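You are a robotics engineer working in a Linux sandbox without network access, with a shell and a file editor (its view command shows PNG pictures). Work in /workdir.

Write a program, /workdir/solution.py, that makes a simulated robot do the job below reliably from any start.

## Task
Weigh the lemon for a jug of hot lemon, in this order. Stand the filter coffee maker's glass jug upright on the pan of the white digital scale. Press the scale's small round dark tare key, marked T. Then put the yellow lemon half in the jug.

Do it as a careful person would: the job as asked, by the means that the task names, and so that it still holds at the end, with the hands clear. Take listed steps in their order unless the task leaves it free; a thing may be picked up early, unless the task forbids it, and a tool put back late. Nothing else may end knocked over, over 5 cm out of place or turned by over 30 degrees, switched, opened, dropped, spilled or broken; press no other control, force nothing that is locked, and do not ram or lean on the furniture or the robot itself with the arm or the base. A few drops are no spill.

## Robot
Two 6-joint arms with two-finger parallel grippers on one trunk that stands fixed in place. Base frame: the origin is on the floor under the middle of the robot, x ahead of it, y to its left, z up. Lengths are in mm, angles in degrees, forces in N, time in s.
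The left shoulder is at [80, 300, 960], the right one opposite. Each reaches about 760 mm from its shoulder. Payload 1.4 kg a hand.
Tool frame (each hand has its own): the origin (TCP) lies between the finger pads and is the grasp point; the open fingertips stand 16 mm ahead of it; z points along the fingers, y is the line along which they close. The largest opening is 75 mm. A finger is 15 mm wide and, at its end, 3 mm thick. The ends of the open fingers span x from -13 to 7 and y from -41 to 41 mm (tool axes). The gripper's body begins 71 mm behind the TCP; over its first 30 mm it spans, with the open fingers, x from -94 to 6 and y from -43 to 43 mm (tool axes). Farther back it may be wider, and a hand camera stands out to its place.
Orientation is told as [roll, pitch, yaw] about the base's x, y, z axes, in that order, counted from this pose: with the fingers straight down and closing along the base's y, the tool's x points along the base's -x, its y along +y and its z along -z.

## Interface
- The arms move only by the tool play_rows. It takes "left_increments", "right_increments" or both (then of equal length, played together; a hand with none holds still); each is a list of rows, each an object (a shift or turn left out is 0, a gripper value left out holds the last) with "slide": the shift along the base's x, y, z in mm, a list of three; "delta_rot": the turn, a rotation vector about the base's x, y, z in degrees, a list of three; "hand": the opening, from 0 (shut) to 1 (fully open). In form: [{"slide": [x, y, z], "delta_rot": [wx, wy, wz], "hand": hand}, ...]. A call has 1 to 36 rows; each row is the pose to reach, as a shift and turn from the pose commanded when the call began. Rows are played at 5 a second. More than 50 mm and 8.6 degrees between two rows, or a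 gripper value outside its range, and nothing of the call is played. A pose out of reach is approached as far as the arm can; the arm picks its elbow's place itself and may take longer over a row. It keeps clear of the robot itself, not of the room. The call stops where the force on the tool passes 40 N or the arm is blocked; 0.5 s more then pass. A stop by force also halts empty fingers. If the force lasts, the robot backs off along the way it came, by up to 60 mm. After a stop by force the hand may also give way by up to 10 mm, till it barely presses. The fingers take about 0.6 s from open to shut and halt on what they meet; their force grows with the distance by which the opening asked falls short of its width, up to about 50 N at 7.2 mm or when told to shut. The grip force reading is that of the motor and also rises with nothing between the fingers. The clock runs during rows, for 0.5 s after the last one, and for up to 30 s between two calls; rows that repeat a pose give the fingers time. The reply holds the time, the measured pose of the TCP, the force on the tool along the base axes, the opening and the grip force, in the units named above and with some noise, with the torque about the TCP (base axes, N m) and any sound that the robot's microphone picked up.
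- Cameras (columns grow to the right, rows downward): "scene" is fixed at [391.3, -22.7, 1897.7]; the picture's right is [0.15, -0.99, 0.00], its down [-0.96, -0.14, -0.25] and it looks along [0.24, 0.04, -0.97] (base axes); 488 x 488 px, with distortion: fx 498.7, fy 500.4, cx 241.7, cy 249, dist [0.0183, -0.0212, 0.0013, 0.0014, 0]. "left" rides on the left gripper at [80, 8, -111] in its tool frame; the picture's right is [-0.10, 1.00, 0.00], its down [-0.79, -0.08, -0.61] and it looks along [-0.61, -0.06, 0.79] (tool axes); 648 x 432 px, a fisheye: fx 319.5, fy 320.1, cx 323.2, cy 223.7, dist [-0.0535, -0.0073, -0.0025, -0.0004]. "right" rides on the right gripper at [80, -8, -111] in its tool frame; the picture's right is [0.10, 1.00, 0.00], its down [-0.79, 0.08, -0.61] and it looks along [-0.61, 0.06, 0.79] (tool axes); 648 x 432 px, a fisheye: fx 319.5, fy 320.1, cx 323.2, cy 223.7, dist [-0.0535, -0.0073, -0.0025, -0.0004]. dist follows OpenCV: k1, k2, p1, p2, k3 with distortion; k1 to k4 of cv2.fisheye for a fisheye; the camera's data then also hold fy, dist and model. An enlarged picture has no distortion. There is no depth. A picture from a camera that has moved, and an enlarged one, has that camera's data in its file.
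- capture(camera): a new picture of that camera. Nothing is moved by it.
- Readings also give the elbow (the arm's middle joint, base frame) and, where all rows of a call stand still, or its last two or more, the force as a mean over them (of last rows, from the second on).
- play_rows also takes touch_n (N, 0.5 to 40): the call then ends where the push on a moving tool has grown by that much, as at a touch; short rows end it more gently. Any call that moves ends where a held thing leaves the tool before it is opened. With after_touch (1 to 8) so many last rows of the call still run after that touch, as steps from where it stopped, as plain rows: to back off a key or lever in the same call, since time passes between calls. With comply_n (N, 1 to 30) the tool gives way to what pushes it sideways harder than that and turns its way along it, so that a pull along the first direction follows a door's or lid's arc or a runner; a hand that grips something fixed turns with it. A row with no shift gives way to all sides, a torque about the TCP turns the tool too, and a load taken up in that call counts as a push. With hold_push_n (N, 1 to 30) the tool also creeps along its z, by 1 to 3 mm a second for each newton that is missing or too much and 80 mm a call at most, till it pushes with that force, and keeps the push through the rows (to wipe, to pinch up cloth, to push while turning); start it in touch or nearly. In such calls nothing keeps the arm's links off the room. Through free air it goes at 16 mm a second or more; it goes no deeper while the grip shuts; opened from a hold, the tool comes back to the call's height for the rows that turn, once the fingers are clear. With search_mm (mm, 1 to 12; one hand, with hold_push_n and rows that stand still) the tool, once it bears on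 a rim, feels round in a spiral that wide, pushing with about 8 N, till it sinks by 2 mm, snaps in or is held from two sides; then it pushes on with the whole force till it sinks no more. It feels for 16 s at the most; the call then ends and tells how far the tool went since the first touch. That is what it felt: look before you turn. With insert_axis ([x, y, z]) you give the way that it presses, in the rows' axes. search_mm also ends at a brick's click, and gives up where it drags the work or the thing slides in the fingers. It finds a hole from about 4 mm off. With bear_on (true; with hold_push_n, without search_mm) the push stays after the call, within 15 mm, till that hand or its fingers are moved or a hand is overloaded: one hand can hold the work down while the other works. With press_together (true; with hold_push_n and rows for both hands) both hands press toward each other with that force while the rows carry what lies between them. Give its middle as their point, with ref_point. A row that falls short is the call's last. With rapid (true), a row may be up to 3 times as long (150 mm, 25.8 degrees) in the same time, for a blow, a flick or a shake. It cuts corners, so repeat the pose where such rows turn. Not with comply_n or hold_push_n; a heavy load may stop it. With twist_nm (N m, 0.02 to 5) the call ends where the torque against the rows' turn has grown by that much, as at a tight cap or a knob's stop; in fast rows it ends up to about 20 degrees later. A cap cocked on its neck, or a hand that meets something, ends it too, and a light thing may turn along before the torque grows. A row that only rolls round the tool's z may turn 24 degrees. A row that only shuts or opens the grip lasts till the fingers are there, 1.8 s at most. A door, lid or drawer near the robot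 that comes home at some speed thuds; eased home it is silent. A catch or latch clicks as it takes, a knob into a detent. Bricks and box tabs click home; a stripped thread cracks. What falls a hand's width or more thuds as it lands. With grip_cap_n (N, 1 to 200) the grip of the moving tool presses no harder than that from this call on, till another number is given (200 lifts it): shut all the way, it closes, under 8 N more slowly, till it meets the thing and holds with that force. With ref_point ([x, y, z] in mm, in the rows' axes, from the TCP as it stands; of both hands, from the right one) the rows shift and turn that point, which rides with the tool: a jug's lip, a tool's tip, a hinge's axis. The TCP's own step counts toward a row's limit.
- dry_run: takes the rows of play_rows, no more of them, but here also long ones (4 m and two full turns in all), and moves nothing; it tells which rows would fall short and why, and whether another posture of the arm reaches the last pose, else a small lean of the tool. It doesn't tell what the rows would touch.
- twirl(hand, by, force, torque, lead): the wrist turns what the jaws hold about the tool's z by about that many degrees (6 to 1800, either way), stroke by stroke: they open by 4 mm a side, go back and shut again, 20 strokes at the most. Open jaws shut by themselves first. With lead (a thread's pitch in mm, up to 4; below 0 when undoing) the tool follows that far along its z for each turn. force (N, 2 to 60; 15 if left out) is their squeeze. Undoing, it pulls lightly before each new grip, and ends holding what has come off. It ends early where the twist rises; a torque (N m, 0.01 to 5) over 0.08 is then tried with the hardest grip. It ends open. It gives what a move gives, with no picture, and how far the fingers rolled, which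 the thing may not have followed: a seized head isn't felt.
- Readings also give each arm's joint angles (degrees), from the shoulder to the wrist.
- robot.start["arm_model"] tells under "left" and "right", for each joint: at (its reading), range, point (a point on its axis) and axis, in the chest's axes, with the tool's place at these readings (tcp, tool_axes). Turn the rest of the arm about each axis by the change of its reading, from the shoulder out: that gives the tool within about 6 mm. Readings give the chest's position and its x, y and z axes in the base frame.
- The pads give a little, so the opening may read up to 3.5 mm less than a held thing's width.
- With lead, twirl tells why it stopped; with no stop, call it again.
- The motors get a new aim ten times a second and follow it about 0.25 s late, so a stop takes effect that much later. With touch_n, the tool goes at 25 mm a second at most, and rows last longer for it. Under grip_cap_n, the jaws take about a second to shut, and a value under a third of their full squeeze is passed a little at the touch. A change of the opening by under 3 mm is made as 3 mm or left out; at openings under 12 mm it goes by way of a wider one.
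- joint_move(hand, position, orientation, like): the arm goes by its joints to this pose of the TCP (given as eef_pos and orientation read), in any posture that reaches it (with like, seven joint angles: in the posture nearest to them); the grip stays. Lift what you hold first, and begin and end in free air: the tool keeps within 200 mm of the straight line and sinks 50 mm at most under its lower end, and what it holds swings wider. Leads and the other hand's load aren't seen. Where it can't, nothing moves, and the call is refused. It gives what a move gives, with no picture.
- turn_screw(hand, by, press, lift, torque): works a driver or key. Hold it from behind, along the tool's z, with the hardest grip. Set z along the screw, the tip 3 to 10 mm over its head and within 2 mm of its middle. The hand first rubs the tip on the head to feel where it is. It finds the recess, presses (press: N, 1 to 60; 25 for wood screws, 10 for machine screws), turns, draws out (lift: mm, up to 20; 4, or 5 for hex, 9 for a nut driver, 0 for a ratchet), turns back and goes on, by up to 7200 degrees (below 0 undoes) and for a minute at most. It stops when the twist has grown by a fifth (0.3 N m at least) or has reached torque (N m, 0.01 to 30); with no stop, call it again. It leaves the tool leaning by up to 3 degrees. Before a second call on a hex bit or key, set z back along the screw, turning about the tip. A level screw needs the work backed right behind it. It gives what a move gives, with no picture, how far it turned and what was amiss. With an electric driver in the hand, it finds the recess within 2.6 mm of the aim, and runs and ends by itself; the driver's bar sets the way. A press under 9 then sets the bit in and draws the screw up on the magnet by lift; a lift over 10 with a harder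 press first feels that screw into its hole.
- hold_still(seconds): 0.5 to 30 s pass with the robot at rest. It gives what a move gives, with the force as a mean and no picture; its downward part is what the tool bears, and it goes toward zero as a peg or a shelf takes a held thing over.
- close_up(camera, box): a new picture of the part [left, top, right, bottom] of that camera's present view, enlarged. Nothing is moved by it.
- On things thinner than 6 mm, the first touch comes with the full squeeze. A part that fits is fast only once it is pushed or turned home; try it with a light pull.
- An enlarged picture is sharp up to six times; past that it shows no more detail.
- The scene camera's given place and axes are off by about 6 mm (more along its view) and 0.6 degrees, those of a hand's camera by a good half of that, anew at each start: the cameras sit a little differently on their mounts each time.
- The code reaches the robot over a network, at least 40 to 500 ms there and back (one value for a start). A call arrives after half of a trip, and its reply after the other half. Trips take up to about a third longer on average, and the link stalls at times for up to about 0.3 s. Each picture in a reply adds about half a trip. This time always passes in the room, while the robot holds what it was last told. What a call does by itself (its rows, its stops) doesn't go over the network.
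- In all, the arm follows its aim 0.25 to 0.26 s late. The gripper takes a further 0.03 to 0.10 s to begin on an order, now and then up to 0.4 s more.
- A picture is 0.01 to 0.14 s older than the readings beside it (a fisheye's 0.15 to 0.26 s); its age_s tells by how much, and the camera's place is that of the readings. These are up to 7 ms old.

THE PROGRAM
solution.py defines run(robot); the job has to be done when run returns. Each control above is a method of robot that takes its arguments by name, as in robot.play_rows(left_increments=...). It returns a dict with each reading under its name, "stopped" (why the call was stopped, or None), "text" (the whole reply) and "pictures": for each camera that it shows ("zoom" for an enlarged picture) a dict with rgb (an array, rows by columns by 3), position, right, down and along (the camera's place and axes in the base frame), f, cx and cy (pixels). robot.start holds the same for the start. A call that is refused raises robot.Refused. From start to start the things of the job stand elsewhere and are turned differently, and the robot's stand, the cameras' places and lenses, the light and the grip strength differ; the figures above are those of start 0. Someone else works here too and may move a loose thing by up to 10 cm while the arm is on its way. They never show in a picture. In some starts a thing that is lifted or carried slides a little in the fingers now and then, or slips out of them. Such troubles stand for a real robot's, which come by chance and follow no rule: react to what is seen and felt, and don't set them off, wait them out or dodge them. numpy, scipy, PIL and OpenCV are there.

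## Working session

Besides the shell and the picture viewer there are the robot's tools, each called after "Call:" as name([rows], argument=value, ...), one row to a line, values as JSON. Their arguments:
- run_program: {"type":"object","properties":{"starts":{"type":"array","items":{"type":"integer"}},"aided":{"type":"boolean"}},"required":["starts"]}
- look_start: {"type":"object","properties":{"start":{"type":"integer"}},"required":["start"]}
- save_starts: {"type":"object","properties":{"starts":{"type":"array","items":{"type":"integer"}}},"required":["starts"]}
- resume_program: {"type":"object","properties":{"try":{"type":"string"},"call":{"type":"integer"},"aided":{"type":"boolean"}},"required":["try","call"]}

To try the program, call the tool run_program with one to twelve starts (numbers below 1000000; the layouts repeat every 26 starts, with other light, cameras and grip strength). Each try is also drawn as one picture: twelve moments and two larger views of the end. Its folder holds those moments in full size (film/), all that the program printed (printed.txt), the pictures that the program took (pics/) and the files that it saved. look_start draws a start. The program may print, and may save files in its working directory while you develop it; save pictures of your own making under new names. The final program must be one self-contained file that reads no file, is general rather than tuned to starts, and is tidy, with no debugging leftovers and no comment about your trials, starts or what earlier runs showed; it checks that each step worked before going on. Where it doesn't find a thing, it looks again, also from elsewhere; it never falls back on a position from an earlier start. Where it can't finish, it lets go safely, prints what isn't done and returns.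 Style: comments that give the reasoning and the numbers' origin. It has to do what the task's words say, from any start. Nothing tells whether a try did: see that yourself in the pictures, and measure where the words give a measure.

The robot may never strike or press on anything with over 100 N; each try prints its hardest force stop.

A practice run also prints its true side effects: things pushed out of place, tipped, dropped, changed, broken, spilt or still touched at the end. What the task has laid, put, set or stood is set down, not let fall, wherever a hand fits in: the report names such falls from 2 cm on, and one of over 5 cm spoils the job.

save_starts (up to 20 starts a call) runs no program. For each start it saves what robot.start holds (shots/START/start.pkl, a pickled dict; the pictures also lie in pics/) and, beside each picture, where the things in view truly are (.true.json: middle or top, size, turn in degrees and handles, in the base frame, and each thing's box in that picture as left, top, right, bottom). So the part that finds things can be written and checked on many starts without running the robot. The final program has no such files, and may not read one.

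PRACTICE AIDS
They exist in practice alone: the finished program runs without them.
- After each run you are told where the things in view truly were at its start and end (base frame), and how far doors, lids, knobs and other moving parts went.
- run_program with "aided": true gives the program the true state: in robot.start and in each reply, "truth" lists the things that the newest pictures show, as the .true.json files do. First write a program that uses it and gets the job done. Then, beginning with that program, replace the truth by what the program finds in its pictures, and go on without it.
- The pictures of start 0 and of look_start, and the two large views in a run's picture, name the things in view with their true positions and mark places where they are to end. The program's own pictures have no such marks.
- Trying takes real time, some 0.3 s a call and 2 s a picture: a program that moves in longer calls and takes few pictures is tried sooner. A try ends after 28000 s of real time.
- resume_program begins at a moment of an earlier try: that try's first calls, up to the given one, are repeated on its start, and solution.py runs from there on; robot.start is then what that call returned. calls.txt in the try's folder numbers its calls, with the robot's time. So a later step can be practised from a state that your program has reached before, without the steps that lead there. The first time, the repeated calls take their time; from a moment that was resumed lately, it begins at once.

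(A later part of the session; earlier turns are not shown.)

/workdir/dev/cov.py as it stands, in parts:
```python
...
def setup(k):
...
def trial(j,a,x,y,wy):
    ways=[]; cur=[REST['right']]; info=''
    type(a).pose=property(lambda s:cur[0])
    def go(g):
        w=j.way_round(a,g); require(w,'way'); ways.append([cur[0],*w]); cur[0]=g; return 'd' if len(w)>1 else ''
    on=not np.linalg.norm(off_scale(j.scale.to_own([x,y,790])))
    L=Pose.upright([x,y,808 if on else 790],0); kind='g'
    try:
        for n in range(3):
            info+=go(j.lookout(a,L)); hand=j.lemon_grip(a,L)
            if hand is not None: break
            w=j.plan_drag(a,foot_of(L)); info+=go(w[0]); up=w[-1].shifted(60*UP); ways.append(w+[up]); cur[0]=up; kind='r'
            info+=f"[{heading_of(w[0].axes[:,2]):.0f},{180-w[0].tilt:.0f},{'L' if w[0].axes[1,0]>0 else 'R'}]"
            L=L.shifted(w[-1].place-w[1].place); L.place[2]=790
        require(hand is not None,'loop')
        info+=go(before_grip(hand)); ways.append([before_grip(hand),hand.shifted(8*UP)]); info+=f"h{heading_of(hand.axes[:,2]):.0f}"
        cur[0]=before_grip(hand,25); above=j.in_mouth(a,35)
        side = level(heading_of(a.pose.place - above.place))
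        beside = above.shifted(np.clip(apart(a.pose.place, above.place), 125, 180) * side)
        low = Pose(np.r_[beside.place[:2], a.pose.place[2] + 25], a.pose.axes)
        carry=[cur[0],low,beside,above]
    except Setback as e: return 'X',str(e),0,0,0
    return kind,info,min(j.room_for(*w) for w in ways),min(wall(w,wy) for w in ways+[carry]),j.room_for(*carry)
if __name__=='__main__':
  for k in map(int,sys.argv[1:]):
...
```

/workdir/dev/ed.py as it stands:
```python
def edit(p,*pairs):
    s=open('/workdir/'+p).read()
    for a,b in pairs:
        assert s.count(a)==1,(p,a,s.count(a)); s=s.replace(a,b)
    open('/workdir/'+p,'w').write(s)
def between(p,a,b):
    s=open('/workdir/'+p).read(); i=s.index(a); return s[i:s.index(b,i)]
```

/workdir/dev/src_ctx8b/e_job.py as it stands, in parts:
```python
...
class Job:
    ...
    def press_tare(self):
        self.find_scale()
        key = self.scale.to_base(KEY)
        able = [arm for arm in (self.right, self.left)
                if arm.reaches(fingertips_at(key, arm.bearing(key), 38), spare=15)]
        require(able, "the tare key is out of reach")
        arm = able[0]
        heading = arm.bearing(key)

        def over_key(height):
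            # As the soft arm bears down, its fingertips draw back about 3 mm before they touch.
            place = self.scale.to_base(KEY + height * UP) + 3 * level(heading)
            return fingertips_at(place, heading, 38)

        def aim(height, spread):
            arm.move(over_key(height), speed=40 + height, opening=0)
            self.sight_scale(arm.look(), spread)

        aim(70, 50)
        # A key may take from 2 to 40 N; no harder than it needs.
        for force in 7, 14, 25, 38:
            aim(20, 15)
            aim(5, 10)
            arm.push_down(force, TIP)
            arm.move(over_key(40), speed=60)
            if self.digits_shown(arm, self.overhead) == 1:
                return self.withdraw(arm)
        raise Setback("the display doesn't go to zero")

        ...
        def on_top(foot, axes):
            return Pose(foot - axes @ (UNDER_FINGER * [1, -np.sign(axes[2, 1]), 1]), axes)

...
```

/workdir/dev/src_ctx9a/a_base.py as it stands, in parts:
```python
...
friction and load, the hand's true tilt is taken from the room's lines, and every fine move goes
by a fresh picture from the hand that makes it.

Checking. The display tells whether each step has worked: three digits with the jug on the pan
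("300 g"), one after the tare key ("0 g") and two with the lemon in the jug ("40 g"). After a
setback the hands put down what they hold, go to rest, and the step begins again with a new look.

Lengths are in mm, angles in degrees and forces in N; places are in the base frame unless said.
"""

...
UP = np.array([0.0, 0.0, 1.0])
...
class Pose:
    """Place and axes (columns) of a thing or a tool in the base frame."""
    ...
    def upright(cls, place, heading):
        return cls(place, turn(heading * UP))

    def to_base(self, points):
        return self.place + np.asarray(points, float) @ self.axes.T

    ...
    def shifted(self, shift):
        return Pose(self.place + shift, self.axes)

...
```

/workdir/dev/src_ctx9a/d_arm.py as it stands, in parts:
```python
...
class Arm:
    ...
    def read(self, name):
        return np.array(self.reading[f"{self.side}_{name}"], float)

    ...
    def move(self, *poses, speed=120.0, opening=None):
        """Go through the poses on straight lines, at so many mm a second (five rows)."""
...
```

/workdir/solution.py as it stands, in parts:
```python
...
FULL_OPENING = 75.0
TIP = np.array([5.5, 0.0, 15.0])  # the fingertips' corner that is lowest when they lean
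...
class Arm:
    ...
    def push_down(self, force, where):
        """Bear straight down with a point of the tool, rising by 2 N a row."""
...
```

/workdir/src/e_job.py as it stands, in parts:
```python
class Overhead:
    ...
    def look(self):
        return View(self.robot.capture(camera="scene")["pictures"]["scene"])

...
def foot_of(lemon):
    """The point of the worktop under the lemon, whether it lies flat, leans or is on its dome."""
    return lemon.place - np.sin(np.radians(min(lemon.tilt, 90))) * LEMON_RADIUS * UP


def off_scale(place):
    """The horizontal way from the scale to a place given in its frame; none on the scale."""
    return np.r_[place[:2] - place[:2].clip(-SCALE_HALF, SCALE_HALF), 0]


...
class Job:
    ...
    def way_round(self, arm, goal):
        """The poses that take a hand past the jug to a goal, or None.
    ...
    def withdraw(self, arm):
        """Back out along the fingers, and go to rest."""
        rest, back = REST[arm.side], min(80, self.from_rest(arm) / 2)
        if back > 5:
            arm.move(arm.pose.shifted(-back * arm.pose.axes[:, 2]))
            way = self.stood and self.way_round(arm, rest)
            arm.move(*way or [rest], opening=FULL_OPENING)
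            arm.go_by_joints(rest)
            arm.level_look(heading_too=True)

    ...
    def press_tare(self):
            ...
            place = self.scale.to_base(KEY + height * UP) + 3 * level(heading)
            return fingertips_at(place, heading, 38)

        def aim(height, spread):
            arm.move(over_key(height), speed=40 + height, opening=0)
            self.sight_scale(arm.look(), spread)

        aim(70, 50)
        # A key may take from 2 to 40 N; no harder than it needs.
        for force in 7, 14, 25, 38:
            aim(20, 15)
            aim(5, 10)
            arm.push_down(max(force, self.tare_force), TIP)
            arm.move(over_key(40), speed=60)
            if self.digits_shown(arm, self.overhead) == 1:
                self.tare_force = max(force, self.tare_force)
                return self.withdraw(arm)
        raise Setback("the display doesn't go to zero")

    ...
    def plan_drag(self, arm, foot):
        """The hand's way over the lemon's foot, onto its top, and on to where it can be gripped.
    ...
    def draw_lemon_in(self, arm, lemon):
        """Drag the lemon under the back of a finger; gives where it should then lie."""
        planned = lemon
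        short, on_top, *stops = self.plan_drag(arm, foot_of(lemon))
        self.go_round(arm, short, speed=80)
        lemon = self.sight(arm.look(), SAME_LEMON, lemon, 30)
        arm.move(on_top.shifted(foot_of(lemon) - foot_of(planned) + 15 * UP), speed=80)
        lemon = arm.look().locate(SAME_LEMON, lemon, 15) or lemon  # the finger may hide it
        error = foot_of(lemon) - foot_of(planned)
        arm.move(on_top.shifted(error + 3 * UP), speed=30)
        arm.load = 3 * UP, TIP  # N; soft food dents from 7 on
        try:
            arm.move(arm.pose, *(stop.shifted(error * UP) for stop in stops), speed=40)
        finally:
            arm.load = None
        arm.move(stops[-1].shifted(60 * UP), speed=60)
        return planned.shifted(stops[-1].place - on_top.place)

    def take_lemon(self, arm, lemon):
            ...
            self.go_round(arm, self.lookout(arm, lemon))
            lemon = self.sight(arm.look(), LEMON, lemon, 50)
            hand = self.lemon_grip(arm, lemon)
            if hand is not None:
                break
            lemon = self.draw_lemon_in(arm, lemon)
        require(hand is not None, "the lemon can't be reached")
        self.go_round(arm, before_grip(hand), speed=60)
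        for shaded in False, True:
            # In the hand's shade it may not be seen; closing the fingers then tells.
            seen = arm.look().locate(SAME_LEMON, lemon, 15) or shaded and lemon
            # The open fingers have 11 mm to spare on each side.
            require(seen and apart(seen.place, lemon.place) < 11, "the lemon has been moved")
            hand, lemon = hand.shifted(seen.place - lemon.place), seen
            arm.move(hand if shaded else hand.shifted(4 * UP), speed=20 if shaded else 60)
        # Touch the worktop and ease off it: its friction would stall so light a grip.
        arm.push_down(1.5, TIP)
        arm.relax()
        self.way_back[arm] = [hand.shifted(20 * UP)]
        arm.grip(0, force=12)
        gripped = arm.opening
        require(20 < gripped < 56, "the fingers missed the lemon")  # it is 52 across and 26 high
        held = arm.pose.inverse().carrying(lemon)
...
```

```bash
cd /workdir; cat > /tmp/e6.py <<'E'
exec(open('/workdir/dev/ed.py').read())
edit('src/e_job.py',
('        for shaded in False, True:\n','        for height, speed, shaded in (4, 60, False), (0, 20, True):\n'),
('arm.move(hand if shaded else hand.shifted(4 * UP), speed=20 if shaded else 60)','arm.move(hand.shifted(height * UP), speed=speed)'))
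E
python /tmp/e6.py; cat > dev/cov2.py <<'E'
src=open('/workdir/dev/cov.py').read().replace("L=Pose.upright([x,y,808 if on else 790],0)","L=Pose.upright([x,y,(808 if on else 790)+DZ],0)").replace("if __name__=='__main__':","if 0:")
exec(src); DZ=float(sys.argv[1])
for k in map(int,sys.argv[2:]):
    j,a,T,d=setup(k); print('layout',k,'handle',round(j.stood.heading),'columns y=',list(range(112,-140,-28)))
    for x in range(165,-140,-30):
        row=''
        for y in range(112,-140,-28):
            p=j.scale.to_base([x,y,0]); o=np.linalg.norm(off_scale(np.array([x,y,0.])))
            if np.hypot(x-18,y)<84 or 0<o<24 or p[0]<d[0]-140: row+=' .  '; continue
            kind,info,room,w,c=trial(j,a,p[0],p[1],j.wall); row+=f' {kind}{"!" if kind!="X" and c<3 else " "} ' if kind!='X' else ' X'+info[4]+' '
        print(f'{x:5}',row,flush=True)
E
(OMP_NUM_THREADS=1 timeout 560 python dev/cov2.py -4 10 12 > /tmp/c0.txt 2>&1 & OMP_NUM_THREADS=1 timeout 560 python dev/cov2.py -4 18 1 > /tmp/c1.txt 2>&1; wait); cat /tmp/c0.txt /tmp/c1.txt
```

```text
layout 10 handle -36 columns y= [112, 84, 56, 28, 0, -28, -56, -84, -112]
  165  Xl  Xl  Xl  Xl  Xl  Xl  Xl  Xl  Xl 
  135  Xl  Xl  Xl  Xl  Xl  Xl  Xl  r   r  
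  105  Xl  Xl  Xl  Xl  Xl  Xl  Xl  r   r  
   75  Xl  Xl  .   .   .   .   .   r   r  
   45  r   Xl  .   .   .   .   .   r   r  
   15  r   r   .   .   .   .   .   r   r  
  -15  r   r   .   .   .   .   .   g   g  
  -45  r   r   Xl  .   .   .   g   g   r  
  -75  r   g   g   Xl  Xl  g   g   g   r  
 -105  g   g   g   g   g   g   g   g   g  
 -135  g   g   g   g   g   g   g   g   g  
layout 12 handle -31 columns y= [112, 84, 56, 28, 0, -28, -56, -84, -112]
  165  Xl  Xl  Xl  Xl  Xl  Xl  Xl  r   r  
  135  Xl  Xl  Xl  Xl  Xl  Xl  r   r   r  
  105  Xl  Xl  Xl  Xl  Xl  r   r   r   r  
   75  Xl  Xl  .   .   .   .   .   r   r  
   45  Xl  Xl  .   .   .   .   .   r   g  
   15  r   r   .   .   .   .   .   g   g  
  -15  r   r   .   .   .   .   .   g   g  
  -45  r   r   g!  .   .   .   r   g   g  
  -75  r   g!  Xl  g   Xl  g   g   g   g  
Traceback (most recent call last):
  File "/workdir/dev/cov2.py", line 10, in <module>
    kind,info,room,w,c=trial(j,a,p[0],p[1],j.wall); row+=f' {kind}{"!" if kind!="X" and c<3 else " "} ' if kind!='X' else ' X'+info[4]+' '
                                                                                                                               ~~~~^^^
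IndexError: string index out of range
layout 18 handle -25 columns y= [112, 84, 56, 28, 0, -28, -56, -84, -112]
  165  Xl  Xl  Xl  Xl  Xl  Xl  Xl  Xl  Xl 
  135  Xl  Xl  Xl  Xl  Xl  Xl  Xl  Xl  Xl 
  105  r   Xl  Xl  Xl  Xl  Xl  Xl  Xl  r  
   75  r   r   .   .   .   .   .   r   r  
   45  r   r   .   .   .   .   .   r   r  
   15  r   r   .   .   .   .   .   r   r  
  -15  r   g   .   .   .   .   .   g   r  
  -45  r   g   Xl  .   .   .   g   g   r  
  -75  r   g!  g   g   Xl  g   g   g   r  
 -105  g   g   g   g   g   g   g   g   g  
 -135  g   g   g   g   g   g   g   g   g  
layout 1 handle -36 columns y= [112, 84, 56, 28, 0, -28, -56, -84, -112]
  165  Xl  Xl  Xl  Xl  Xl  Xl  r   r   r  
  135  Xl  Xl  Xl  Xl  Xl  Xl  r   r   r  
  105  Xl  Xl  Xl  Xl  Xl  r   r   g   r  
   75  r   Xl  .   .   .   .   .   g   r  
   45  r   Xl  .   .   .   .   .   g   g  
   15  r   r   .   .   .   .   .   g   g  
  -15  r   r   .   .   .   .   .   r   r  
  -45  r   r   Xl  .   .   .   r   g   g  
  -75  r   g   Xl  Xl  Xl  g   g   g   g  
 -105  .   .   .   .   .   .   .   .   .  
 -135  .   .   .   .   .   .   .   .   .  
```

```bash
cd /workdir; cat > /tmp/e7.py <<'E'
exec(open('/workdir/dev/ed.py').read())
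edit('src/a_base.py',
('''by a fresh picture from the hand that makes it.
''','''by a fresh picture from the hand that makes it. Around the lemon, the hand takes only ways on
which it keeps clear of the jug.
'''),
(between('src/a_base.py','Checking. The display','Lengths are in mm'),
'''Checking. The display tells whether each step has worked: three digits with the jug on the pan
("300 g"), one after the tare key ("0 g") and two with the lemon in the jug ("40 g"). Pictures
tell whether the jug is still on the pan and the lemon inside it. After a setback the hands put
down what they hold, go to rest, and the step begins again with a new look.

'''))
edit('src/e_job.py',
('''        # A key may take from 2 to 40 N; no harder than it needs.
        for force in 7, 14, 25, 38:
''','''        # A key may take from 2 to 40 N; no harder than it needs, nor less than it has needed.
        for force in np.maximum([7, 14, 25, 38], self.tare_force):
'''),
('arm.push_down(max(force, self.tare_force), TIP)','arm.push_down(force, TIP)'),
('self.tare_force = max(force, self.tare_force)','self.tare_force = force'),
('''        """Drag the lemon under the back of a finger; gives where it should then lie."""
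        planned = lemon
        short, on_top, *stops = self.plan_drag(arm, foot_of(lemon))
''','''        """Drag the lemon under the back of a finger; gives where it should then lie."""
        planned = foot_of(lemon)
        short, on_top, *stops = self.plan_drag(arm, planned)
'''),
('foot_of(lemon) - foot_of(planned) + 15 * UP','foot_of(lemon) - planned + 15 * UP'),
('error = foot_of(lemon) - foot_of(planned)','error = foot_of(lemon) - planned'),
('return planned.shifted(stops[-1].place - on_top.place)','return lemon.shifted(stops[-1].place - on_top.place - error * [1, 1, 0])'),
('''            way = self.stood and self.way_round(arm, rest)
            arm.move(*way or [rest], opening=FULL_OPENING)
''','''            way = self.way_round(arm, rest) if self.stood else None
            arm.move(*(way or [rest]), opening=FULL_OPENING)
'''))
E
python /tmp/e7.py; sh dev/build.sh final; awk 'length>100' solution.py; wc -l solution.py; cp -r src dev/src_ctx9b; cp solution.py dev/solution_run048.py; python -c "print([k%26 for k in range(7800,7812)])"
```

```text
1386 solution.py
[0, 1, 2, 3, 4, 5, 6, 7, 8, 9, 10, 11]
```

Call:
run_program(starts=[7800,7801,7802,7803,7804,7805,7806,7807,7808,7809,7810,7811])

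```text
start 7800: the program ran to its end; ended at 170 s after 96 calls; force stops 0; side effects: none; picture: runs/048_start7800/film.png
truly, at the start (base frame, mm): coffee jug middle [740.0, 251.0, 892.0], turned -168.0 degrees; kitchen scale pan top [678.0, -48.0, 808.0], turned -90.0 degrees; kitchen scale tare button middle [574.0, -103.0, 809.0], slid to -0.0 (shut 0.0, open 2.0); lemon half middle [717.0, -300.0, 803.0], turned 47.0 degrees; corner cupboard second drawer middle [643.0, -250.0, 678.0], slid to 0.0 (shut 0.0, open 266.0); coffee maker switch middle [714.0, 336.0, 814.0], turned to 0.0 degrees (shut 0.0, open 50.0); corner cupboard first drawer middle [643.0, 150.0, 678.0], slid to 0.0 (shut 0.0, open 266.0); kitchen scale middle [660.0, -48.0, 799.0], turned -90.0 degrees; coffee filter cone middle [764.0, 256.0, 1023.0], turned -148.0 degrees; filter coffee maker middle [789.0, 216.0, 944.0], turned -148.0 degrees
truly, at the end (base frame, mm): coffee jug middle [661.0, -36.0, 872.0], turned 153.0 degrees; kitchen scale pan top [678.0, -48.0, 808.0], turned -90.0 degrees; kitchen scale tare button middle [574.0, -103.0, 809.0], slid to -0.0 (shut 0.0, open 2.0); lemon half middle [679.0, -50.0, 825.0], turned 70.0 degrees; coffee maker switch middle [714.0, 336.0, 814.0], turned to 0.0 degrees (shut 0.0, open 50.0); coffee filter cone middle [764.0, 256.0, 1023.0], turned -148.0 degrees; corner cupboard first drawer middle [643.0, 150.0, 678.0], slid to 0.0 (shut 0.0, open 266.0); filter coffee maker middle [789.0, 216.0, 944.0], turned -148.0 degrees; corner cupboard second drawer middle [643.0, -250.0, 678.0], slid to 0.0 (shut 0.0, open 266.0); kitchen scale middle [660.0, -48.0, 799.0], turned -90.0 degrees; mug middle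 [783.0, 247.0, 1228.0], turned -170.0 degrees; mug middle [783.0, 132.0, 1228.0], turned -170.0 degrees
truly, parts that move: kitchen scale tare button slides from 0 (shut) to 2 (open) mm: -0 at the start, -0 to 2 on the way, -0 at the end; corner cupboard second drawer slides from 0 (shut) to 266 (open) mm: 0 at the start, 0 to 0 on the way, 0 at the end; coffee maker switch turns from 0 (shut) to 50 (open) degrees: 0 at the start, 0 to 0 on the way, 0 at the end; corner cupboard first drawer slides from 0 (shut) to 266 (open) mm: 0 at the start, 0 to 0 on the way, 0 at the end
Done: the jug stands on the tared scale, with the lemon in it.

start 7801: the program ran to its end; ended at 207 s after 127 calls; force stops 0; side effects: none; picture: runs/048_start7801/film.png
truly, at the start (base frame, mm): coffee jug middle [740.0, 251.0, 892.0], turned -168.0 degrees; kitchen scale pan top [606.0, -100.0, 808.0], turned -90.0 degrees; kitchen scale tare button middle [502.0, -155.0, 809.0], slid to -0.0 (shut 0.0, open 2.0); lemon half middle [563.0, -288.0, 803.0], turned -143.0 degrees; kitchen scale middle [588.0, -100.0, 799.0], turned -90.0 degrees; corner cupboard second drawer middle [643.0, -250.0, 678.0], slid to 0.0 (shut 0.0, open 266.0); coffee maker switch middle [714.0, 336.0, 814.0], turned to 0.0 degrees (shut 0.0, open 50.0); corner cupboard first drawer middle [643.0, 150.0, 678.0], slid to 0.0 (shut 0.0, open 266.0); coffee filter cone middle [764.0, 256.0, 1023.0], turned -148.0 degrees; filter coffee maker middle [789.0, 216.0, 944.0], turned -148.0 degrees
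truly, at the end (base frame, mm): coffee jug middle [583.0, -85.0, 872.0], turned 146.0 degrees; kitchen scale pan top [606.0, -100.0, 808.0], turned -90.0 degrees; kitchen scale tare button middle [502.0, -155.0, 809.0], slid to -0.0 (shut 0.0, open 2.0); lemon half middle [602.0, -101.0, 825.0], turned -125.0 degrees; coffee maker switch middle [714.0, 336.0, 814.0], turned to 0.0 degrees (shut 0.0, open 50.0); coffee filter cone middle [764.0, 256.0, 1023.0], turned -148.0 degrees; kitchen scale middle [588.0, -100.0, 799.0], turned -90.0 degrees; corner cupboard first drawer middle [643.0, 150.0, 678.0], slid to 0.0 (shut 0.0, open 266.0); filter coffee maker middle [789.0, 216.0, 944.0], turned -148.0 degrees; corner cupboard second drawer middle [643.0, -250.0, 678.0], slid to 0.0 (shut 0.0, open 266.0); mug middle [783.0, 247.0, 1228.0], turned -170.0 degrees; mug middle [783.0, 132.0, 1228.0], turned -170.0 degrees
truly, parts that move: kitchen scale tare button slides from 0 (shut) to 2 (open) mm: -0 at the start, -0 to 2 on the way, -0 at the end; corner cupboard second drawer slides from 0 (shut) to 266 (open) mm: 0 at the start, 0 to 0 on the way, 0 at the end; coffee maker switch turns from 0 (shut) to 50 (open) degrees: 0 at the start, 0 to 0 on the way, 0 at the end; corner cupboard first drawer slides from 0 (shut) to 266 (open) mm: 0 at the start, 0 to 0 on the way, 0 at the end
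Done: the jug stands on the tared scale, with the lemon in it.

start 7802: the program ran to its end; ended at 190 s after 118 calls; force stops 0; side effects: none; picture: runs/048_start7802/film.png
truly, at the start (base frame, mm): coffee jug middle [740.0, 251.0, 892.0], turned -168.0 degrees; kitchen scale pan top [678.0, -147.0, 808.0], turned -90.0 degrees; kitchen scale tare button middle [574.0, -202.0, 809.0], slid to -0.0 (shut 0.0, open 2.0); lemon half middle [644.0, -383.0, 803.0], turned -22.0 degrees; kitchen scale middle [660.0, -147.0, 799.0], turned -90.0 degrees; corner cupboard second drawer middle [643.0, -250.0, 678.0], slid to 0.0 (shut 0.0, open 266.0); coffee maker switch middle [714.0, 336.0, 814.0], turned to 0.0 degrees (shut 0.0, open 50.0); corner cupboard first drawer middle [643.0, 150.0, 678.0], slid to 0.0 (shut 0.0, open 266.0); coffee filter cone middle [764.0, 256.0, 1023.0], turned -148.0 degrees; filter coffee maker middle [789.0, 216.0, 944.0], turned -148.0 degrees
truly, at the end (base frame, mm): coffee jug middle [659.0, -138.0, 872.0], turned 145.0 degrees; kitchen scale pan top [678.0, -147.0, 808.0], turned -90.0 degrees; kitchen scale tare button middle [574.0, -202.0, 809.0], slid to -0.0 (shut 0.0, open 2.0); lemon half middle [677.0, -153.0, 825.0], turned -6.0 degrees; coffee filter cone middle [764.0, 256.0, 1023.0], turned -148.0 degrees; coffee maker switch middle [714.0, 336.0, 814.0], turned to 0.0 degrees (shut 0.0, open 50.0); kitchen scale middle [660.0, -147.0, 799.0], turned -90.0 degrees; corner cupboard first drawer middle [643.0, 150.0, 678.0], slid to 0.0 (shut 0.0, open 266.0); filter coffee maker middle [789.0, 216.0, 944.0], turned -148.0 degrees; corner cupboard second drawer middle [643.0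, -250.0, 678.0], slid to 0.0 (shut 0.0, open 266.0); mug middle [783.0, 247.0, 1228.0], turned -170.0 degrees; mug middle [783.0, 132.0, 1228.0], turned -170.0 degrees
truly, parts that move: kitchen scale tare button slides from 0 (shut) to 2 (open) mm: -0 at the start, -0 to 2 on the way, -0 at the end; corner cupboard second drawer slides from 0 (shut) to 266 (open) mm: 0 at the start, 0 to 0 on the way, 0 at the end; coffee maker switch turns from 0 (shut) to 50 (open) degrees: 0 at the start, 0 to 0 on the way, 0 at the end; corner cupboard first drawer slides from 0 (shut) to 266 (open) mm: 0 at the start, 0 to 0 on the way, 0 at the end
Setback in putting the lemon in the jug: the lemon has been moved
Done: the jug stands on the tared scale, with the lemon in it.

start 7803: the program ran to its end; ended at 161 s after 102 calls; force stops 0; side effects: none; picture: runs/048_start7803/film.png
truly, at the start (base frame, mm): coffee jug middle [690.0, 251.0, 892.0], turned -168.0 degrees; kitchen scale pan top [628.0, -190.0, 808.0], turned -90.0 degrees; kitchen scale tare button middle [524.0, -245.0, 809.0], slid to -0.0 (shut 0.0, open 2.0); lemon half middle [710.0, -395.0, 803.0], turned 178.0 degrees; kitchen scale middle [610.0, -190.0, 799.0], turned -90.0 degrees; coffee maker switch middle [664.0, 336.0, 814.0], turned to 0.0 degrees (shut 0.0, open 50.0); corner cupboard second drawer middle [593.0, -250.0, 678.0], slid to 0.0 (shut 0.0, open 266.0); corner cupboard first drawer middle [593.0, 150.0, 678.0], slid to 0.0 (shut 0.0, open 266.0); coffee filter cone middle [714.0, 256.0, 1023.0], turned -148.0 degrees; filter coffee maker middle [739.0, 216.0, 944.0], turned -148.0 degrees
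truly, at the end (base frame, mm): coffee jug middle [613.0, -172.0, 872.0], turned 140.0 degrees; kitchen scale pan top [628.0, -190.0, 808.0], turned -90.0 degrees; kitchen scale tare button middle [524.0, -245.0, 809.0], slid to -0.0 (shut 0.0, open 2.0); lemon half middle [629.0, -185.0, 825.0], turned -162.0 degrees; coffee maker switch middle [664.0, 336.0, 814.0], turned to 0.0 degrees (shut 0.0, open 50.0); coffee filter cone middle [714.0, 256.0, 1023.0], turned -148.0 degrees; kitchen scale middle [610.0, -190.0, 799.0], turned -90.0 degrees; filter coffee maker middle [739.0, 216.0, 944.0], turned -148.0 degrees; corner cupboard first drawer middle [593.0, 150.0, 678.0], slid to 0.0 (shut 0.0, open 266.0); corner cupboard second drawer middle [593.0, -250.0, 678.0], slid to 0.0 (shut 0.0, open 266.0); mug middle [733.0, 247.0, 1228.0], turned -170.0 degrees; mug middle [733.0, 132.0, 1228.0], turned -170.0 degrees
truly, parts that move: kitchen scale tare button slides from 0 (shut) to 2 (open) mm: -0 at the start, -0 to 2 on the way, -0 at the end; coffee maker switch turns from 0 (shut) to 50 (open) degrees: 0 at the start, 0 to 0 on the way, 0 at the end; corner cupboard second drawer slides from 0 (shut) to 266 (open) mm: 0 at the start, 0 to 0 on the way, 0 at the end; corner cupboard first drawer slides from 0 (shut) to 266 (open) mm: 0 at the start, 0 to 0 on the way, 0 at the end
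Done: the jug stands on the tared scale, with the lemon in it.

start 7804: the program ran to its end; ended at 155 s after 98 calls; force stops 0; side effects: none; picture: runs/048_start7804/film.png
truly, at the start (base frame, mm): coffee jug middle [740.0, 251.0, 892.0], turned -168.0 degrees; kitchen scale pan top [678.0, -61.0, 808.0], turned -90.0 degrees; kitchen scale tare button middle [574.0, -116.0, 809.0], slid to -0.0 (shut 0.0, open 2.0); lemon half middle [692.0, -211.0, 803.0], turned -115.0 degrees; corner cupboard second drawer middle [643.0, -250.0, 678.0], slid to 0.0 (shut 0.0, open 266.0); coffee maker switch middle [714.0, 336.0, 814.0], turned to 0.0 degrees (shut 0.0, open 50.0); corner cupboard first drawer middle [643.0, 150.0, 678.0], slid to 0.0 (shut 0.0, open 266.0); kitchen scale middle [660.0, -61.0, 799.0], turned -90.0 degrees; coffee filter cone middle [764.0, 256.0, 1023.0], turned -148.0 degrees; filter coffee maker middle [789.0, 216.0, 944.0], turned -148.0 degrees
truly, at the end (base frame, mm): coffee jug middle [666.0, -52.0, 872.0], turned 149.0 degrees; kitchen scale pan top [678.0, -61.0, 808.0], turned -90.0 degrees; kitchen scale tare button middle [574.0, -116.0, 809.0], slid to -0.0 (shut 0.0, open 2.0); lemon half middle [688.0, -63.0, 825.0], turned -103.0 degrees; coffee filter cone middle [764.0, 256.0, 1023.0], turned -148.0 degrees; coffee maker switch middle [714.0, 336.0, 814.0], turned to 0.0 degrees (shut 0.0, open 50.0); corner cupboard first drawer middle [643.0, 150.0, 678.0], slid to 0.0 (shut 0.0, open 266.0); filter coffee maker middle [789.0, 216.0, 944.0], turned -148.0 degrees; corner cupboard second drawer middle [643.0, -250.0, 678.0], slid to 0.0 (shut 0.0, open 266.0); kitchen scale middle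 [660.0, -61.0, 799.0], turned -90.0 degrees; mug middle [783.0, 247.0, 1228.0], turned -170.0 degrees; mug middle [783.0, 132.0, 1228.0], turned -170.0 degrees
truly, parts that move: kitchen scale tare button slides from 0 (shut) to 2 (open) mm: -0 at the start, -0 to 2 on the way, -0 at the end; corner cupboard second drawer slides from 0 (shut) to 266 (open) mm: 0 at the start, 0 to 0 on the way, 0 at the end; coffee maker switch turns from 0 (shut) to 50 (open) degrees: 0 at the start, 0 to 0 on the way, 0 at the end; corner cupboard first drawer slides from 0 (shut) to 266 (open) mm: 0 at the start, 0 to 0 on the way, 0 at the end
Done: the jug stands on the tared scale, with the lemon in it.

start 7805: the program ran to its end; ended at 184 s after 100 calls; force stops 0; side effects: none; picture: runs/048_start7805/film.png
truly, at the start (base frame, mm): coffee jug middle [740.0, 201.0, 892.0], turned -168.0 degrees; kitchen scale pan top [678.0, -208.0, 808.0], turned -90.0 degrees; kitchen scale tare button middle [574.0, -263.0, 809.0], slid to -0.0 (shut 0.0, open 2.0); lemon half middle [669.0, -362.0, 803.0], turned -174.0 degrees; kitchen scale middle [660.0, -208.0, 799.0], turned -90.0 degrees; corner cupboard second drawer middle [643.0, -300.0, 678.0], slid to 0.0 (shut 0.0, open 266.0); coffee maker switch middle [714.0, 286.0, 814.0], turned to 0.0 degrees (shut 0.0, open 50.0); corner cupboard first drawer middle [643.0, 100.0, 678.0], slid to 0.0 (shut 0.0, open 266.0); coffee filter cone middle [764.0, 206.0, 1023.0], turned -148.0 degrees; filter coffee maker middle [789.0, 166.0, 944.0], turned -148.0 degrees
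truly, at the end (base frame, mm): coffee jug middle [663.0, -195.0, 872.0], turned 139.0 degrees; kitchen scale pan top [678.0, -208.0, 808.0], turned -90.0 degrees; kitchen scale tare button middle [574.0, -263.0, 809.0], slid to -0.0 (shut 0.0, open 2.0); lemon half middle [680.0, -213.0, 825.0], turned -159.0 degrees; coffee maker switch middle [714.0, 286.0, 814.0], turned to 0.0 degrees (shut 0.0, open 50.0); coffee filter cone middle [764.0, 206.0, 1023.0], turned -148.0 degrees; kitchen scale middle [660.0, -208.0, 799.0], turned -90.0 degrees; filter coffee maker middle [789.0, 166.0, 944.0], turned -148.0 degrees; corner cupboard first drawer middle [643.0, 100.0, 678.0], slid to 0.0 (shut 0.0, open 266.0); corner cupboard second drawer middle [643.0, -300.0, 678.0], slid to 0.0 (shut 0.0, open 266.0); mug middle [783.0, 197.0, 1228.0], turned -170.0 degrees
truly, parts that move: kitchen scale tare button slides from 0 (shut) to 2 (open) mm: -0 at the start, -0 to 2 on the way, -0 at the end; corner cupboard second drawer slides from 0 (shut) to 266 (open) mm: 0 at the start, 0 to 0 on the way, 0 at the end; coffee maker switch turns from 0 (shut) to 50 (open) degrees: 0 at the start, 0 to 0 on the way, 0 at the end; corner cupboard first drawer slides from 0 (shut) to 266 (open) mm: 0 at the start, 0 to 0 on the way, 0 at the end
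Done: the jug stands on the tared scale, with the lemon in it.

start 7806: the program ran to its end; ended at 177 s after 100 calls; force stops 0; side effects: none; picture: runs/048_start7806/film.png
truly, at the start (base frame, mm): coffee jug middle [790.0, 251.0, 892.0], turned -168.0 degrees; kitchen scale pan top [698.0, -100.0, 808.0], turned -90.0 degrees; kitchen scale tare button middle [594.0, -155.0, 809.0], slid to -0.0 (shut 0.0, open 2.0); lemon half middle [603.0, -258.0, 803.0], turned -89.0 degrees; kitchen scale middle [680.0, -100.0, 799.0], turned -90.0 degrees; corner cupboard second drawer middle [693.0, -250.0, 678.0], slid to 0.0 (shut 0.0, open 266.0); coffee maker switch middle [764.0, 336.0, 814.0], turned to 0.0 degrees (shut 0.0, open 50.0); corner cupboard first drawer middle [693.0, 150.0, 678.0], slid to 0.0 (shut 0.0, open 266.0); coffee filter cone middle [814.0, 256.0, 1023.0], turned -148.0 degrees
truly, at the end (base frame, mm): coffee jug middle [681.0, -92.0, 872.0], turned 150.0 degrees; kitchen scale pan top [698.0, -100.0, 808.0], turned -90.0 degrees; kitchen scale tare button middle [594.0, -155.0, 809.0], slid to -0.0 (shut 0.0, open 2.0); lemon half middle [722.0, -102.0, 825.0], turned -89.0 degrees; coffee filter cone middle [814.0, 256.0, 1023.0], turned -148.0 degrees; coffee maker switch middle [764.0, 336.0, 814.0], turned to 0.0 degrees (shut 0.0, open 50.0); kitchen scale middle [680.0, -100.0, 799.0], turned -90.0 degrees; corner cupboard first drawer middle [693.0, 150.0, 678.0], slid to 0.0 (shut 0.0, open 266.0); corner cupboard second drawer middle [693.0, -250.0, 678.0], slid to 0.0 (shut 0.0, open 266.0); filter coffee maker middle [839.0, 216.0, 944.0], turned -148.0 degrees
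truly, parts that move: kitchen scale tare button slides from 0 (shut) to 2 (open) mm: -0 at the start, -0 to 2 on the way, -0 at the end; corner cupboard second drawer slides from 0 (shut) to 266 (open) mm: 0 at the start, 0 to 0 on the way, 0 at the end; coffee maker switch turns from 0 (shut) to 50 (open) degrees: 0 at the start, 0 to 0 on the way, 0 at the end; corner cupboard first drawer slides from 0 (shut) to 266 (open) mm: 0 at the start, 0 to 0 on the way, 0 at the end
Done: the jug stands on the tared scale, with the lemon in it.

start 7807: the program ran to its end; ended at 157 s after 100 calls; force stops 0; side effects: none; picture: runs/048_start7807/film.png
truly, at the start (base frame, mm): coffee jug middle [740.0, 201.0, 892.0], turned -168.0 degrees; kitchen scale pan top [645.0, -150.0, 808.0], turned -90.0 degrees; kitchen scale tare button middle [541.0, -205.0, 809.0], slid to -0.0 (shut 0.0, open 2.0); lemon half middle [654.0, -458.0, 803.0], turned -37.0 degrees; kitchen scale middle [627.0, -150.0, 799.0], turned -90.0 degrees; corner cupboard second drawer middle [643.0, -300.0, 678.0], slid to 0.0 (shut 0.0, open 266.0); coffee maker switch middle [714.0, 286.0, 814.0], turned to 0.0 degrees (shut 0.0, open 50.0); corner cupboard first drawer middle [643.0, 100.0, 678.0], slid to 0.0 (shut 0.0, open 266.0); coffee filter cone middle [764.0, 206.0, 1023.0], turned -148.0 degrees; filter coffee maker middle [789.0, 166.0, 944.0], turned -148.0 degrees
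truly, at the end (base frame, mm): coffee jug middle [629.0, -138.0, 872.0], turned 144.0 degrees; kitchen scale pan top [645.0, -150.0, 808.0], turned -90.0 degrees; kitchen scale tare button middle [541.0, -205.0, 809.0], slid to -0.0 (shut 0.0, open 2.0); lemon half middle [642.0, -152.0, 825.0], turned -7.0 degrees; coffee maker switch middle [714.0, 286.0, 814.0], turned to 0.0 degrees (shut 0.0, open 50.0); coffee filter cone middle [764.0, 206.0, 1023.0], turned -148.0 degrees; kitchen scale middle [627.0, -150.0, 799.0], turned -90.0 degrees; filter coffee maker middle [789.0, 166.0, 944.0], turned -148.0 degrees; corner cupboard second drawer middle [643.0, -300.0, 678.0], slid to 0.0 (shut 0.0, open 266.0); corner cupboard first drawer middle [643.0, 100.0, 678.0], slid to 0.0 (shut 0.0, open 266.0); mug middle [783.0, 197.0, 1228.0], turned -170.0 degrees
truly, parts that move: kitchen scale tare button slides from 0 (shut) to 2 (open) mm: -0 at the start, -0 to 2 on the way, -0 at the end; corner cupboard second drawer slides from 0 (shut) to 266 (open) mm: 0 at the start, 0 to 0 on the way, 0 at the end; coffee maker switch turns from 0 (shut) to 50 (open) degrees: 0 at the start, 0 to 0 on the way, 0 at the end; corner cupboard first drawer slides from 0 (shut) to 266 (open) mm: 0 at the start, 0 to 0 on the way, 0 at the end
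Done: the jug stands on the tared scale, with the lemon in it.

start 7808: the program ran to its end; ended at 158 s after 100 calls; force stops 0; side effects: none; picture: runs/048_start7808/film.png
truly, at the start (base frame, mm): coffee jug middle [690.0, 251.0, 892.0], turned -168.0 degrees; kitchen scale pan top [678.0, -100.0, 808.0], turned -90.0 degrees; kitchen scale tare button middle [574.0, -155.0, 809.0], slid to -0.0 (shut 0.0, open 2.0); lemon half middle [548.0, -249.0, 803.0], turned 99.0 degrees; coffee maker switch middle [664.0, 336.0, 814.0], turned to 0.0 degrees (shut 0.0, open 50.0); corner cupboard second drawer middle [593.0, -250.0, 678.0], slid to 0.0 (shut 0.0, open 266.0); corner cupboard first drawer middle [593.0, 150.0, 678.0], slid to 0.0 (shut 0.0, open 266.0); kitchen scale middle [660.0, -100.0, 799.0], turned -90.0 degrees; coffee filter cone middle [714.0, 256.0, 1023.0], turned -148.0 degrees; filter coffee maker middle [739.0, 216.0, 944.0], turned -148.0 degrees
truly, at the end (base frame, mm): coffee jug middle [662.0, -89.0, 872.0], turned 148.0 degrees; kitchen scale pan top [678.0, -100.0, 808.0], turned -90.0 degrees; kitchen scale tare button middle [574.0, -155.0, 809.0], slid to -0.0 (shut 0.0, open 2.0); lemon half middle [683.0, -103.0, 825.0], turned 111.0 degrees; coffee filter cone middle [714.0, 256.0, 1023.0], turned -148.0 degrees; coffee maker switch middle [664.0, 336.0, 814.0], turned to 0.0 degrees (shut 0.0, open 50.0); filter coffee maker middle [739.0, 216.0, 944.0], turned -148.0 degrees; corner cupboard first drawer middle [593.0, 150.0, 678.0], slid to 0.0 (shut 0.0, open 266.0); corner cupboard second drawer middle [593.0, -250.0, 678.0], slid to 0.0 (shut 0.0, open 266.0); kitchen scale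 middle [660.0, -100.0, 799.0], turned -90.0 degrees; mug middle [733.0, 247.0, 1228.0], turned -170.0 degrees; mug middle [733.0, 132.0, 1228.0], turned -170.0 degrees; mug middle [733.0, 17.0, 1228.0], turned -170.0 degrees
truly, parts that move: kitchen scale tare button slides from 0 (shut) to 2 (open) mm: -0 at the start, -0 to 2 on the way, -0 at the end; coffee maker switch turns from 0 (shut) to 50 (open) degrees: 0 at the start, 0 to 0 on the way, 0 at the end; corner cupboard second drawer slides from 0 (shut) to 266 (open) mm: 0 at the start, 0 to 0 on the way, 0 at the end; corner cupboard first drawer slides from 0 (shut) to 266 (open) mm: 0 at the start, 0 to 0 on the way, 0 at the end
Done: the jug stands on the tared scale, with the lemon in it.

start 7809: the program ran to its end; ended at 213 s after 124 calls; force stops 0; side effects: none; picture: runs/048_start7809/film.png
truly, at the start (base frame, mm): coffee jug middle [740.0, 251.0, 892.0], turned -168.0 degrees; kitchen scale pan top [678.0, -169.0, 808.0], turned -90.0 degrees; kitchen scale tare button middle [574.0, -224.0, 809.0], slid to -0.0 (shut 0.0, open 2.0); lemon half middle [672.0, -377.0, 803.0], turned -52.0 degrees; kitchen scale middle [660.0, -169.0, 799.0], turned -90.0 degrees; coffee maker switch middle [714.0, 336.0, 814.0], turned to 0.0 degrees (shut 0.0, open 50.0); corner cupboard second drawer middle [643.0, -250.0, 678.0], slid to 0.0 (shut 0.0, open 266.0); corner cupboard first drawer middle [643.0, 150.0, 678.0], slid to 0.0 (shut 0.0, open 266.0); coffee filter cone middle [764.0, 256.0, 1023.0], turned -148.0 degrees; filter coffee maker middle [789.0, 216.0, 944.0], turned -148.0 degrees
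truly, at the end (base frame, mm): coffee jug middle [658.0, -153.0, 872.0], turned 141.0 degrees; kitchen scale pan top [678.0, -169.0, 808.0], turned -90.0 degrees; kitchen scale tare button middle [574.0, -224.0, 809.0], slid to -0.0 (shut 0.0, open 2.0); lemon half middle [668.0, -169.0, 825.0], turned -136.0 degrees; coffee maker switch middle [714.0, 336.0, 814.0], turned to 0.0 degrees (shut 0.0, open 50.0); coffee filter cone middle [764.0, 256.0, 1023.0], turned -148.0 degrees; corner cupboard first drawer middle [643.0, 150.0, 678.0], slid to 0.0 (shut 0.0, open 266.0); kitchen scale middle [660.0, -169.0, 799.0], turned -90.0 degrees; filter coffee maker middle [789.0, 216.0, 944.0], turned -148.0 degrees; corner cupboard second drawer middle [643.0, -250.0, 678.0], slid to 0.0 (shut 0.0, open 266.0); mug middle [783.0, 247.0, 1228.0], turned -170.0 degrees; mug middle [783.0, 132.0, 1228.0], turned -170.0 degrees
truly, parts that move: kitchen scale tare button slides from 0 (shut) to 2 (open) mm: -0 at the start, -0 to 2 on the way, -0 at the end; coffee maker switch turns from 0 (shut) to 50 (open) degrees: 0 at the start, 0 to 0 on the way, 0 at the end; corner cupboard second drawer slides from 0 (shut) to 266 (open) mm: 0 at the start, 0 to 0 on the way, 0 at the end; corner cupboard first drawer slides from 0 (shut) to 266 (open) mm: 0 at the start, 0 to 0 on the way, 0 at the end
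Setback in putting the lemon in the jug: stopped in row 10 (right hand): the held thing left the tool; the commanded pose is now the measured one
Done: the jug stands on the tared scale, with the lemon in it.

start 7810: the program ran to its end; ended at 496 s after 206 calls; force stops 0; side effects: none; picture: runs/048_start7810/film.png
truly, at the start (base frame, mm): coffee jug middle [740.0, 251.0, 892.0], turned -168.0 degrees; kitchen scale pan top [678.0, -156.0, 808.0], turned -90.0 degrees; kitchen scale tare button middle [574.0, -211.0, 809.0], slid to -0.0 (shut 0.0, open 2.0); lemon half middle [694.0, -329.0, 803.0], turned -130.0 degrees; kitchen scale middle [660.0, -156.0, 799.0], turned -90.0 degrees; corner cupboard second drawer middle [643.0, -250.0, 678.0], slid to 0.0 (shut 0.0, open 266.0); coffee maker switch middle [714.0, 336.0, 814.0], turned to 0.0 degrees (shut 0.0, open 50.0); corner cupboard first drawer middle [643.0, 150.0, 678.0], slid to 0.0 (shut 0.0, open 266.0); coffee filter cone middle [764.0, 256.0, 1023.0], turned -148.0 degrees; filter coffee maker middle [789.0, 216.0, 944.0], turned -148.0 degrees
truly, at the end (base frame, mm): coffee jug middle [658.0, -138.0, 872.0], turned 144.0 degrees; kitchen scale pan top [678.0, -156.0, 808.0], turned -90.0 degrees; kitchen scale tare button middle [574.0, -211.0, 809.0], slid to -0.0 (shut 0.0, open 2.0); lemon half middle [675.0, -196.0, 949.0], turned -114.0 degrees; coffee maker switch middle [714.0, 336.0, 814.0], turned to 0.0 degrees (shut 0.0, open 50.0); coffee filter cone middle [764.0, 256.0, 1023.0], turned -148.0 degrees; kitchen scale middle [660.0, -156.0, 799.0], turned -90.0 degrees; corner cupboard first drawer middle [643.0, 150.0, 678.0], slid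 to 0.0 (shut 0.0, open 266.0); filter coffee maker middle [789.0, 216.0, 944.0], turned -148.0 degrees; corner cupboard second drawer middle [643.0, -250.0, 678.0], slid to 0.0 (shut 0.0, open 266.0); mug middle [783.0, 247.0, 1228.0], turned -170.0 degrees; mug middle [783.0, 132.0, 1228.0], turned -170.0 degrees
truly, parts that move: kitchen scale tare button slides from 0 (shut) to 2 (open) mm: -0 at the start, -0 to 2 on the way, -0 at the end; corner cupboard second drawer slides from 0 (shut) to 266 (open) mm: 0 at the start, 0 to 0 on the way, 0 at the end; coffee maker switch turns from 0 (shut) to 50 (open) degrees: 0 at the start, 0 to 0 on the way, 0 at the end; corner cupboard first drawer slides from 0 (shut) to 266 (open) mm: 0 at the start, 0 to 0 on the way, 0 at the end
Setback in putting the lemon in the jug: stopped in row 17 (right hand): the held thing left the tool; the commanded pose is now the measured one
Setback in putting the lemon in the jug: the lemon isn't seen where it should be
Setback in putting the lemon in the jug: the lemon isn't seen where it should be
Setback in putting the lemon in the jug: the arm fell short
Setback in letting go: the arm fell short
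Setback in letting go: the arm fell short
Setback in letting go: the arm fell short
Setback in putting the lemon in the jug: the lemon lies out of reach
Setback in putting the lemon in the jug: the lemon isn't seen where it should be
Setback in putting the lemon in the jug: the lemon isn't seen where it should be
Setback in putting the lemon in the jug: the lemon isn't seen where it should be
Setback in putting the lemon in the jug: the lemon isn't seen where it should be
Setback in putting the lemon in the jug: the lemon isn't seen where it should be
Not done: putting the lemon in the jug

start 7811: the program ran to its end; ended at 206 s after 114 calls; force stops 0; side effects: none; picture: runs/048_start7811/film.png
truly, at the start (base frame, mm): coffee jug middle [740.0, 251.0, 892.0], turned -168.0 degrees; kitchen scale pan top [617.0, -100.0, 808.0], turned -90.0 degrees; kitchen scale tare button middle [513.0, -155.0, 809.0], slid to -0.0 (shut 0.0, open 2.0); lemon half middle [626.0, -358.0, 803.0], turned -74.0 degrees; kitchen scale middle [599.0, -100.0, 799.0], turned -90.0 degrees; corner cupboard second drawer middle [643.0, -250.0, 678.0], slid to 0.0 (shut 0.0, open 266.0); coffee maker switch middle [714.0, 336.0, 814.0], turned to 0.0 degrees (shut 0.0, open 50.0); corner cupboard first drawer middle [643.0, 150.0, 678.0], slid to 0.0 (shut 0.0, open 266.0); coffee filter cone middle [764.0, 256.0, 1023.0], turned -148.0 degrees; filter coffee maker middle [789.0, 216.0, 944.0], turned -148.0 degrees
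truly, at the end (base frame, mm): coffee jug middle [604.0, -90.0, 872.0], turned 146.0 degrees; kitchen scale pan top [617.0, -100.0, 808.0], turned -90.0 degrees; kitchen scale tare button middle [513.0, -155.0, 809.0], slid to -0.0 (shut 0.0, open 2.0); lemon half middle [622.0, -108.0, 825.0], turned -46.0 degrees; coffee maker switch middle [714.0, 336.0, 814.0], turned to 0.0 degrees (shut 0.0, open 50.0); coffee filter cone middle [764.0, 256.0, 1023.0], turned -148.0 degrees; kitchen scale middle [599.0, -100.0, 799.0], turned -90.0 degrees; corner cupboard first drawer middle [643.0, 150.0, 678.0], slid to 0.0 (shut 0.0, open 266.0); filter coffee maker middle [789.0, 216.0, 944.0], turned -148.0 degrees; corner cupboard second drawer middle [643.0, -250.0, 678.0], slid to 0.0 (shut 0.0, open 266.0); mug middle [783.0, 247.0, 1228.0], turned -170.0 degrees; mug middle [783.0, 132.0, 1228.0], turned -170.0 degrees
truly, parts that move: kitchen scale tare button slides from 0 (shut) to 2 (open) mm: -0 at the start, -0 to 2 on the way, -0 at the end; corner cupboard second drawer slides from 0 (shut) to 266 (open) mm: 0 at the start, 0 to 0 on the way, 0 at the end; coffee maker switch turns from 0 (shut) to 50 (open) degrees: 0 at the start, 0 to 0 on the way, 0 at the end; corner cupboard first drawer slides from 0 (shut) to 266 (open) mm: 0 at the start, 0 to 0 on the way, 0 at the end
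Setback in putting the lemon in the jug: the lemon has been moved
Done: the jug stands on the tared scale, with the lemon in it.
```

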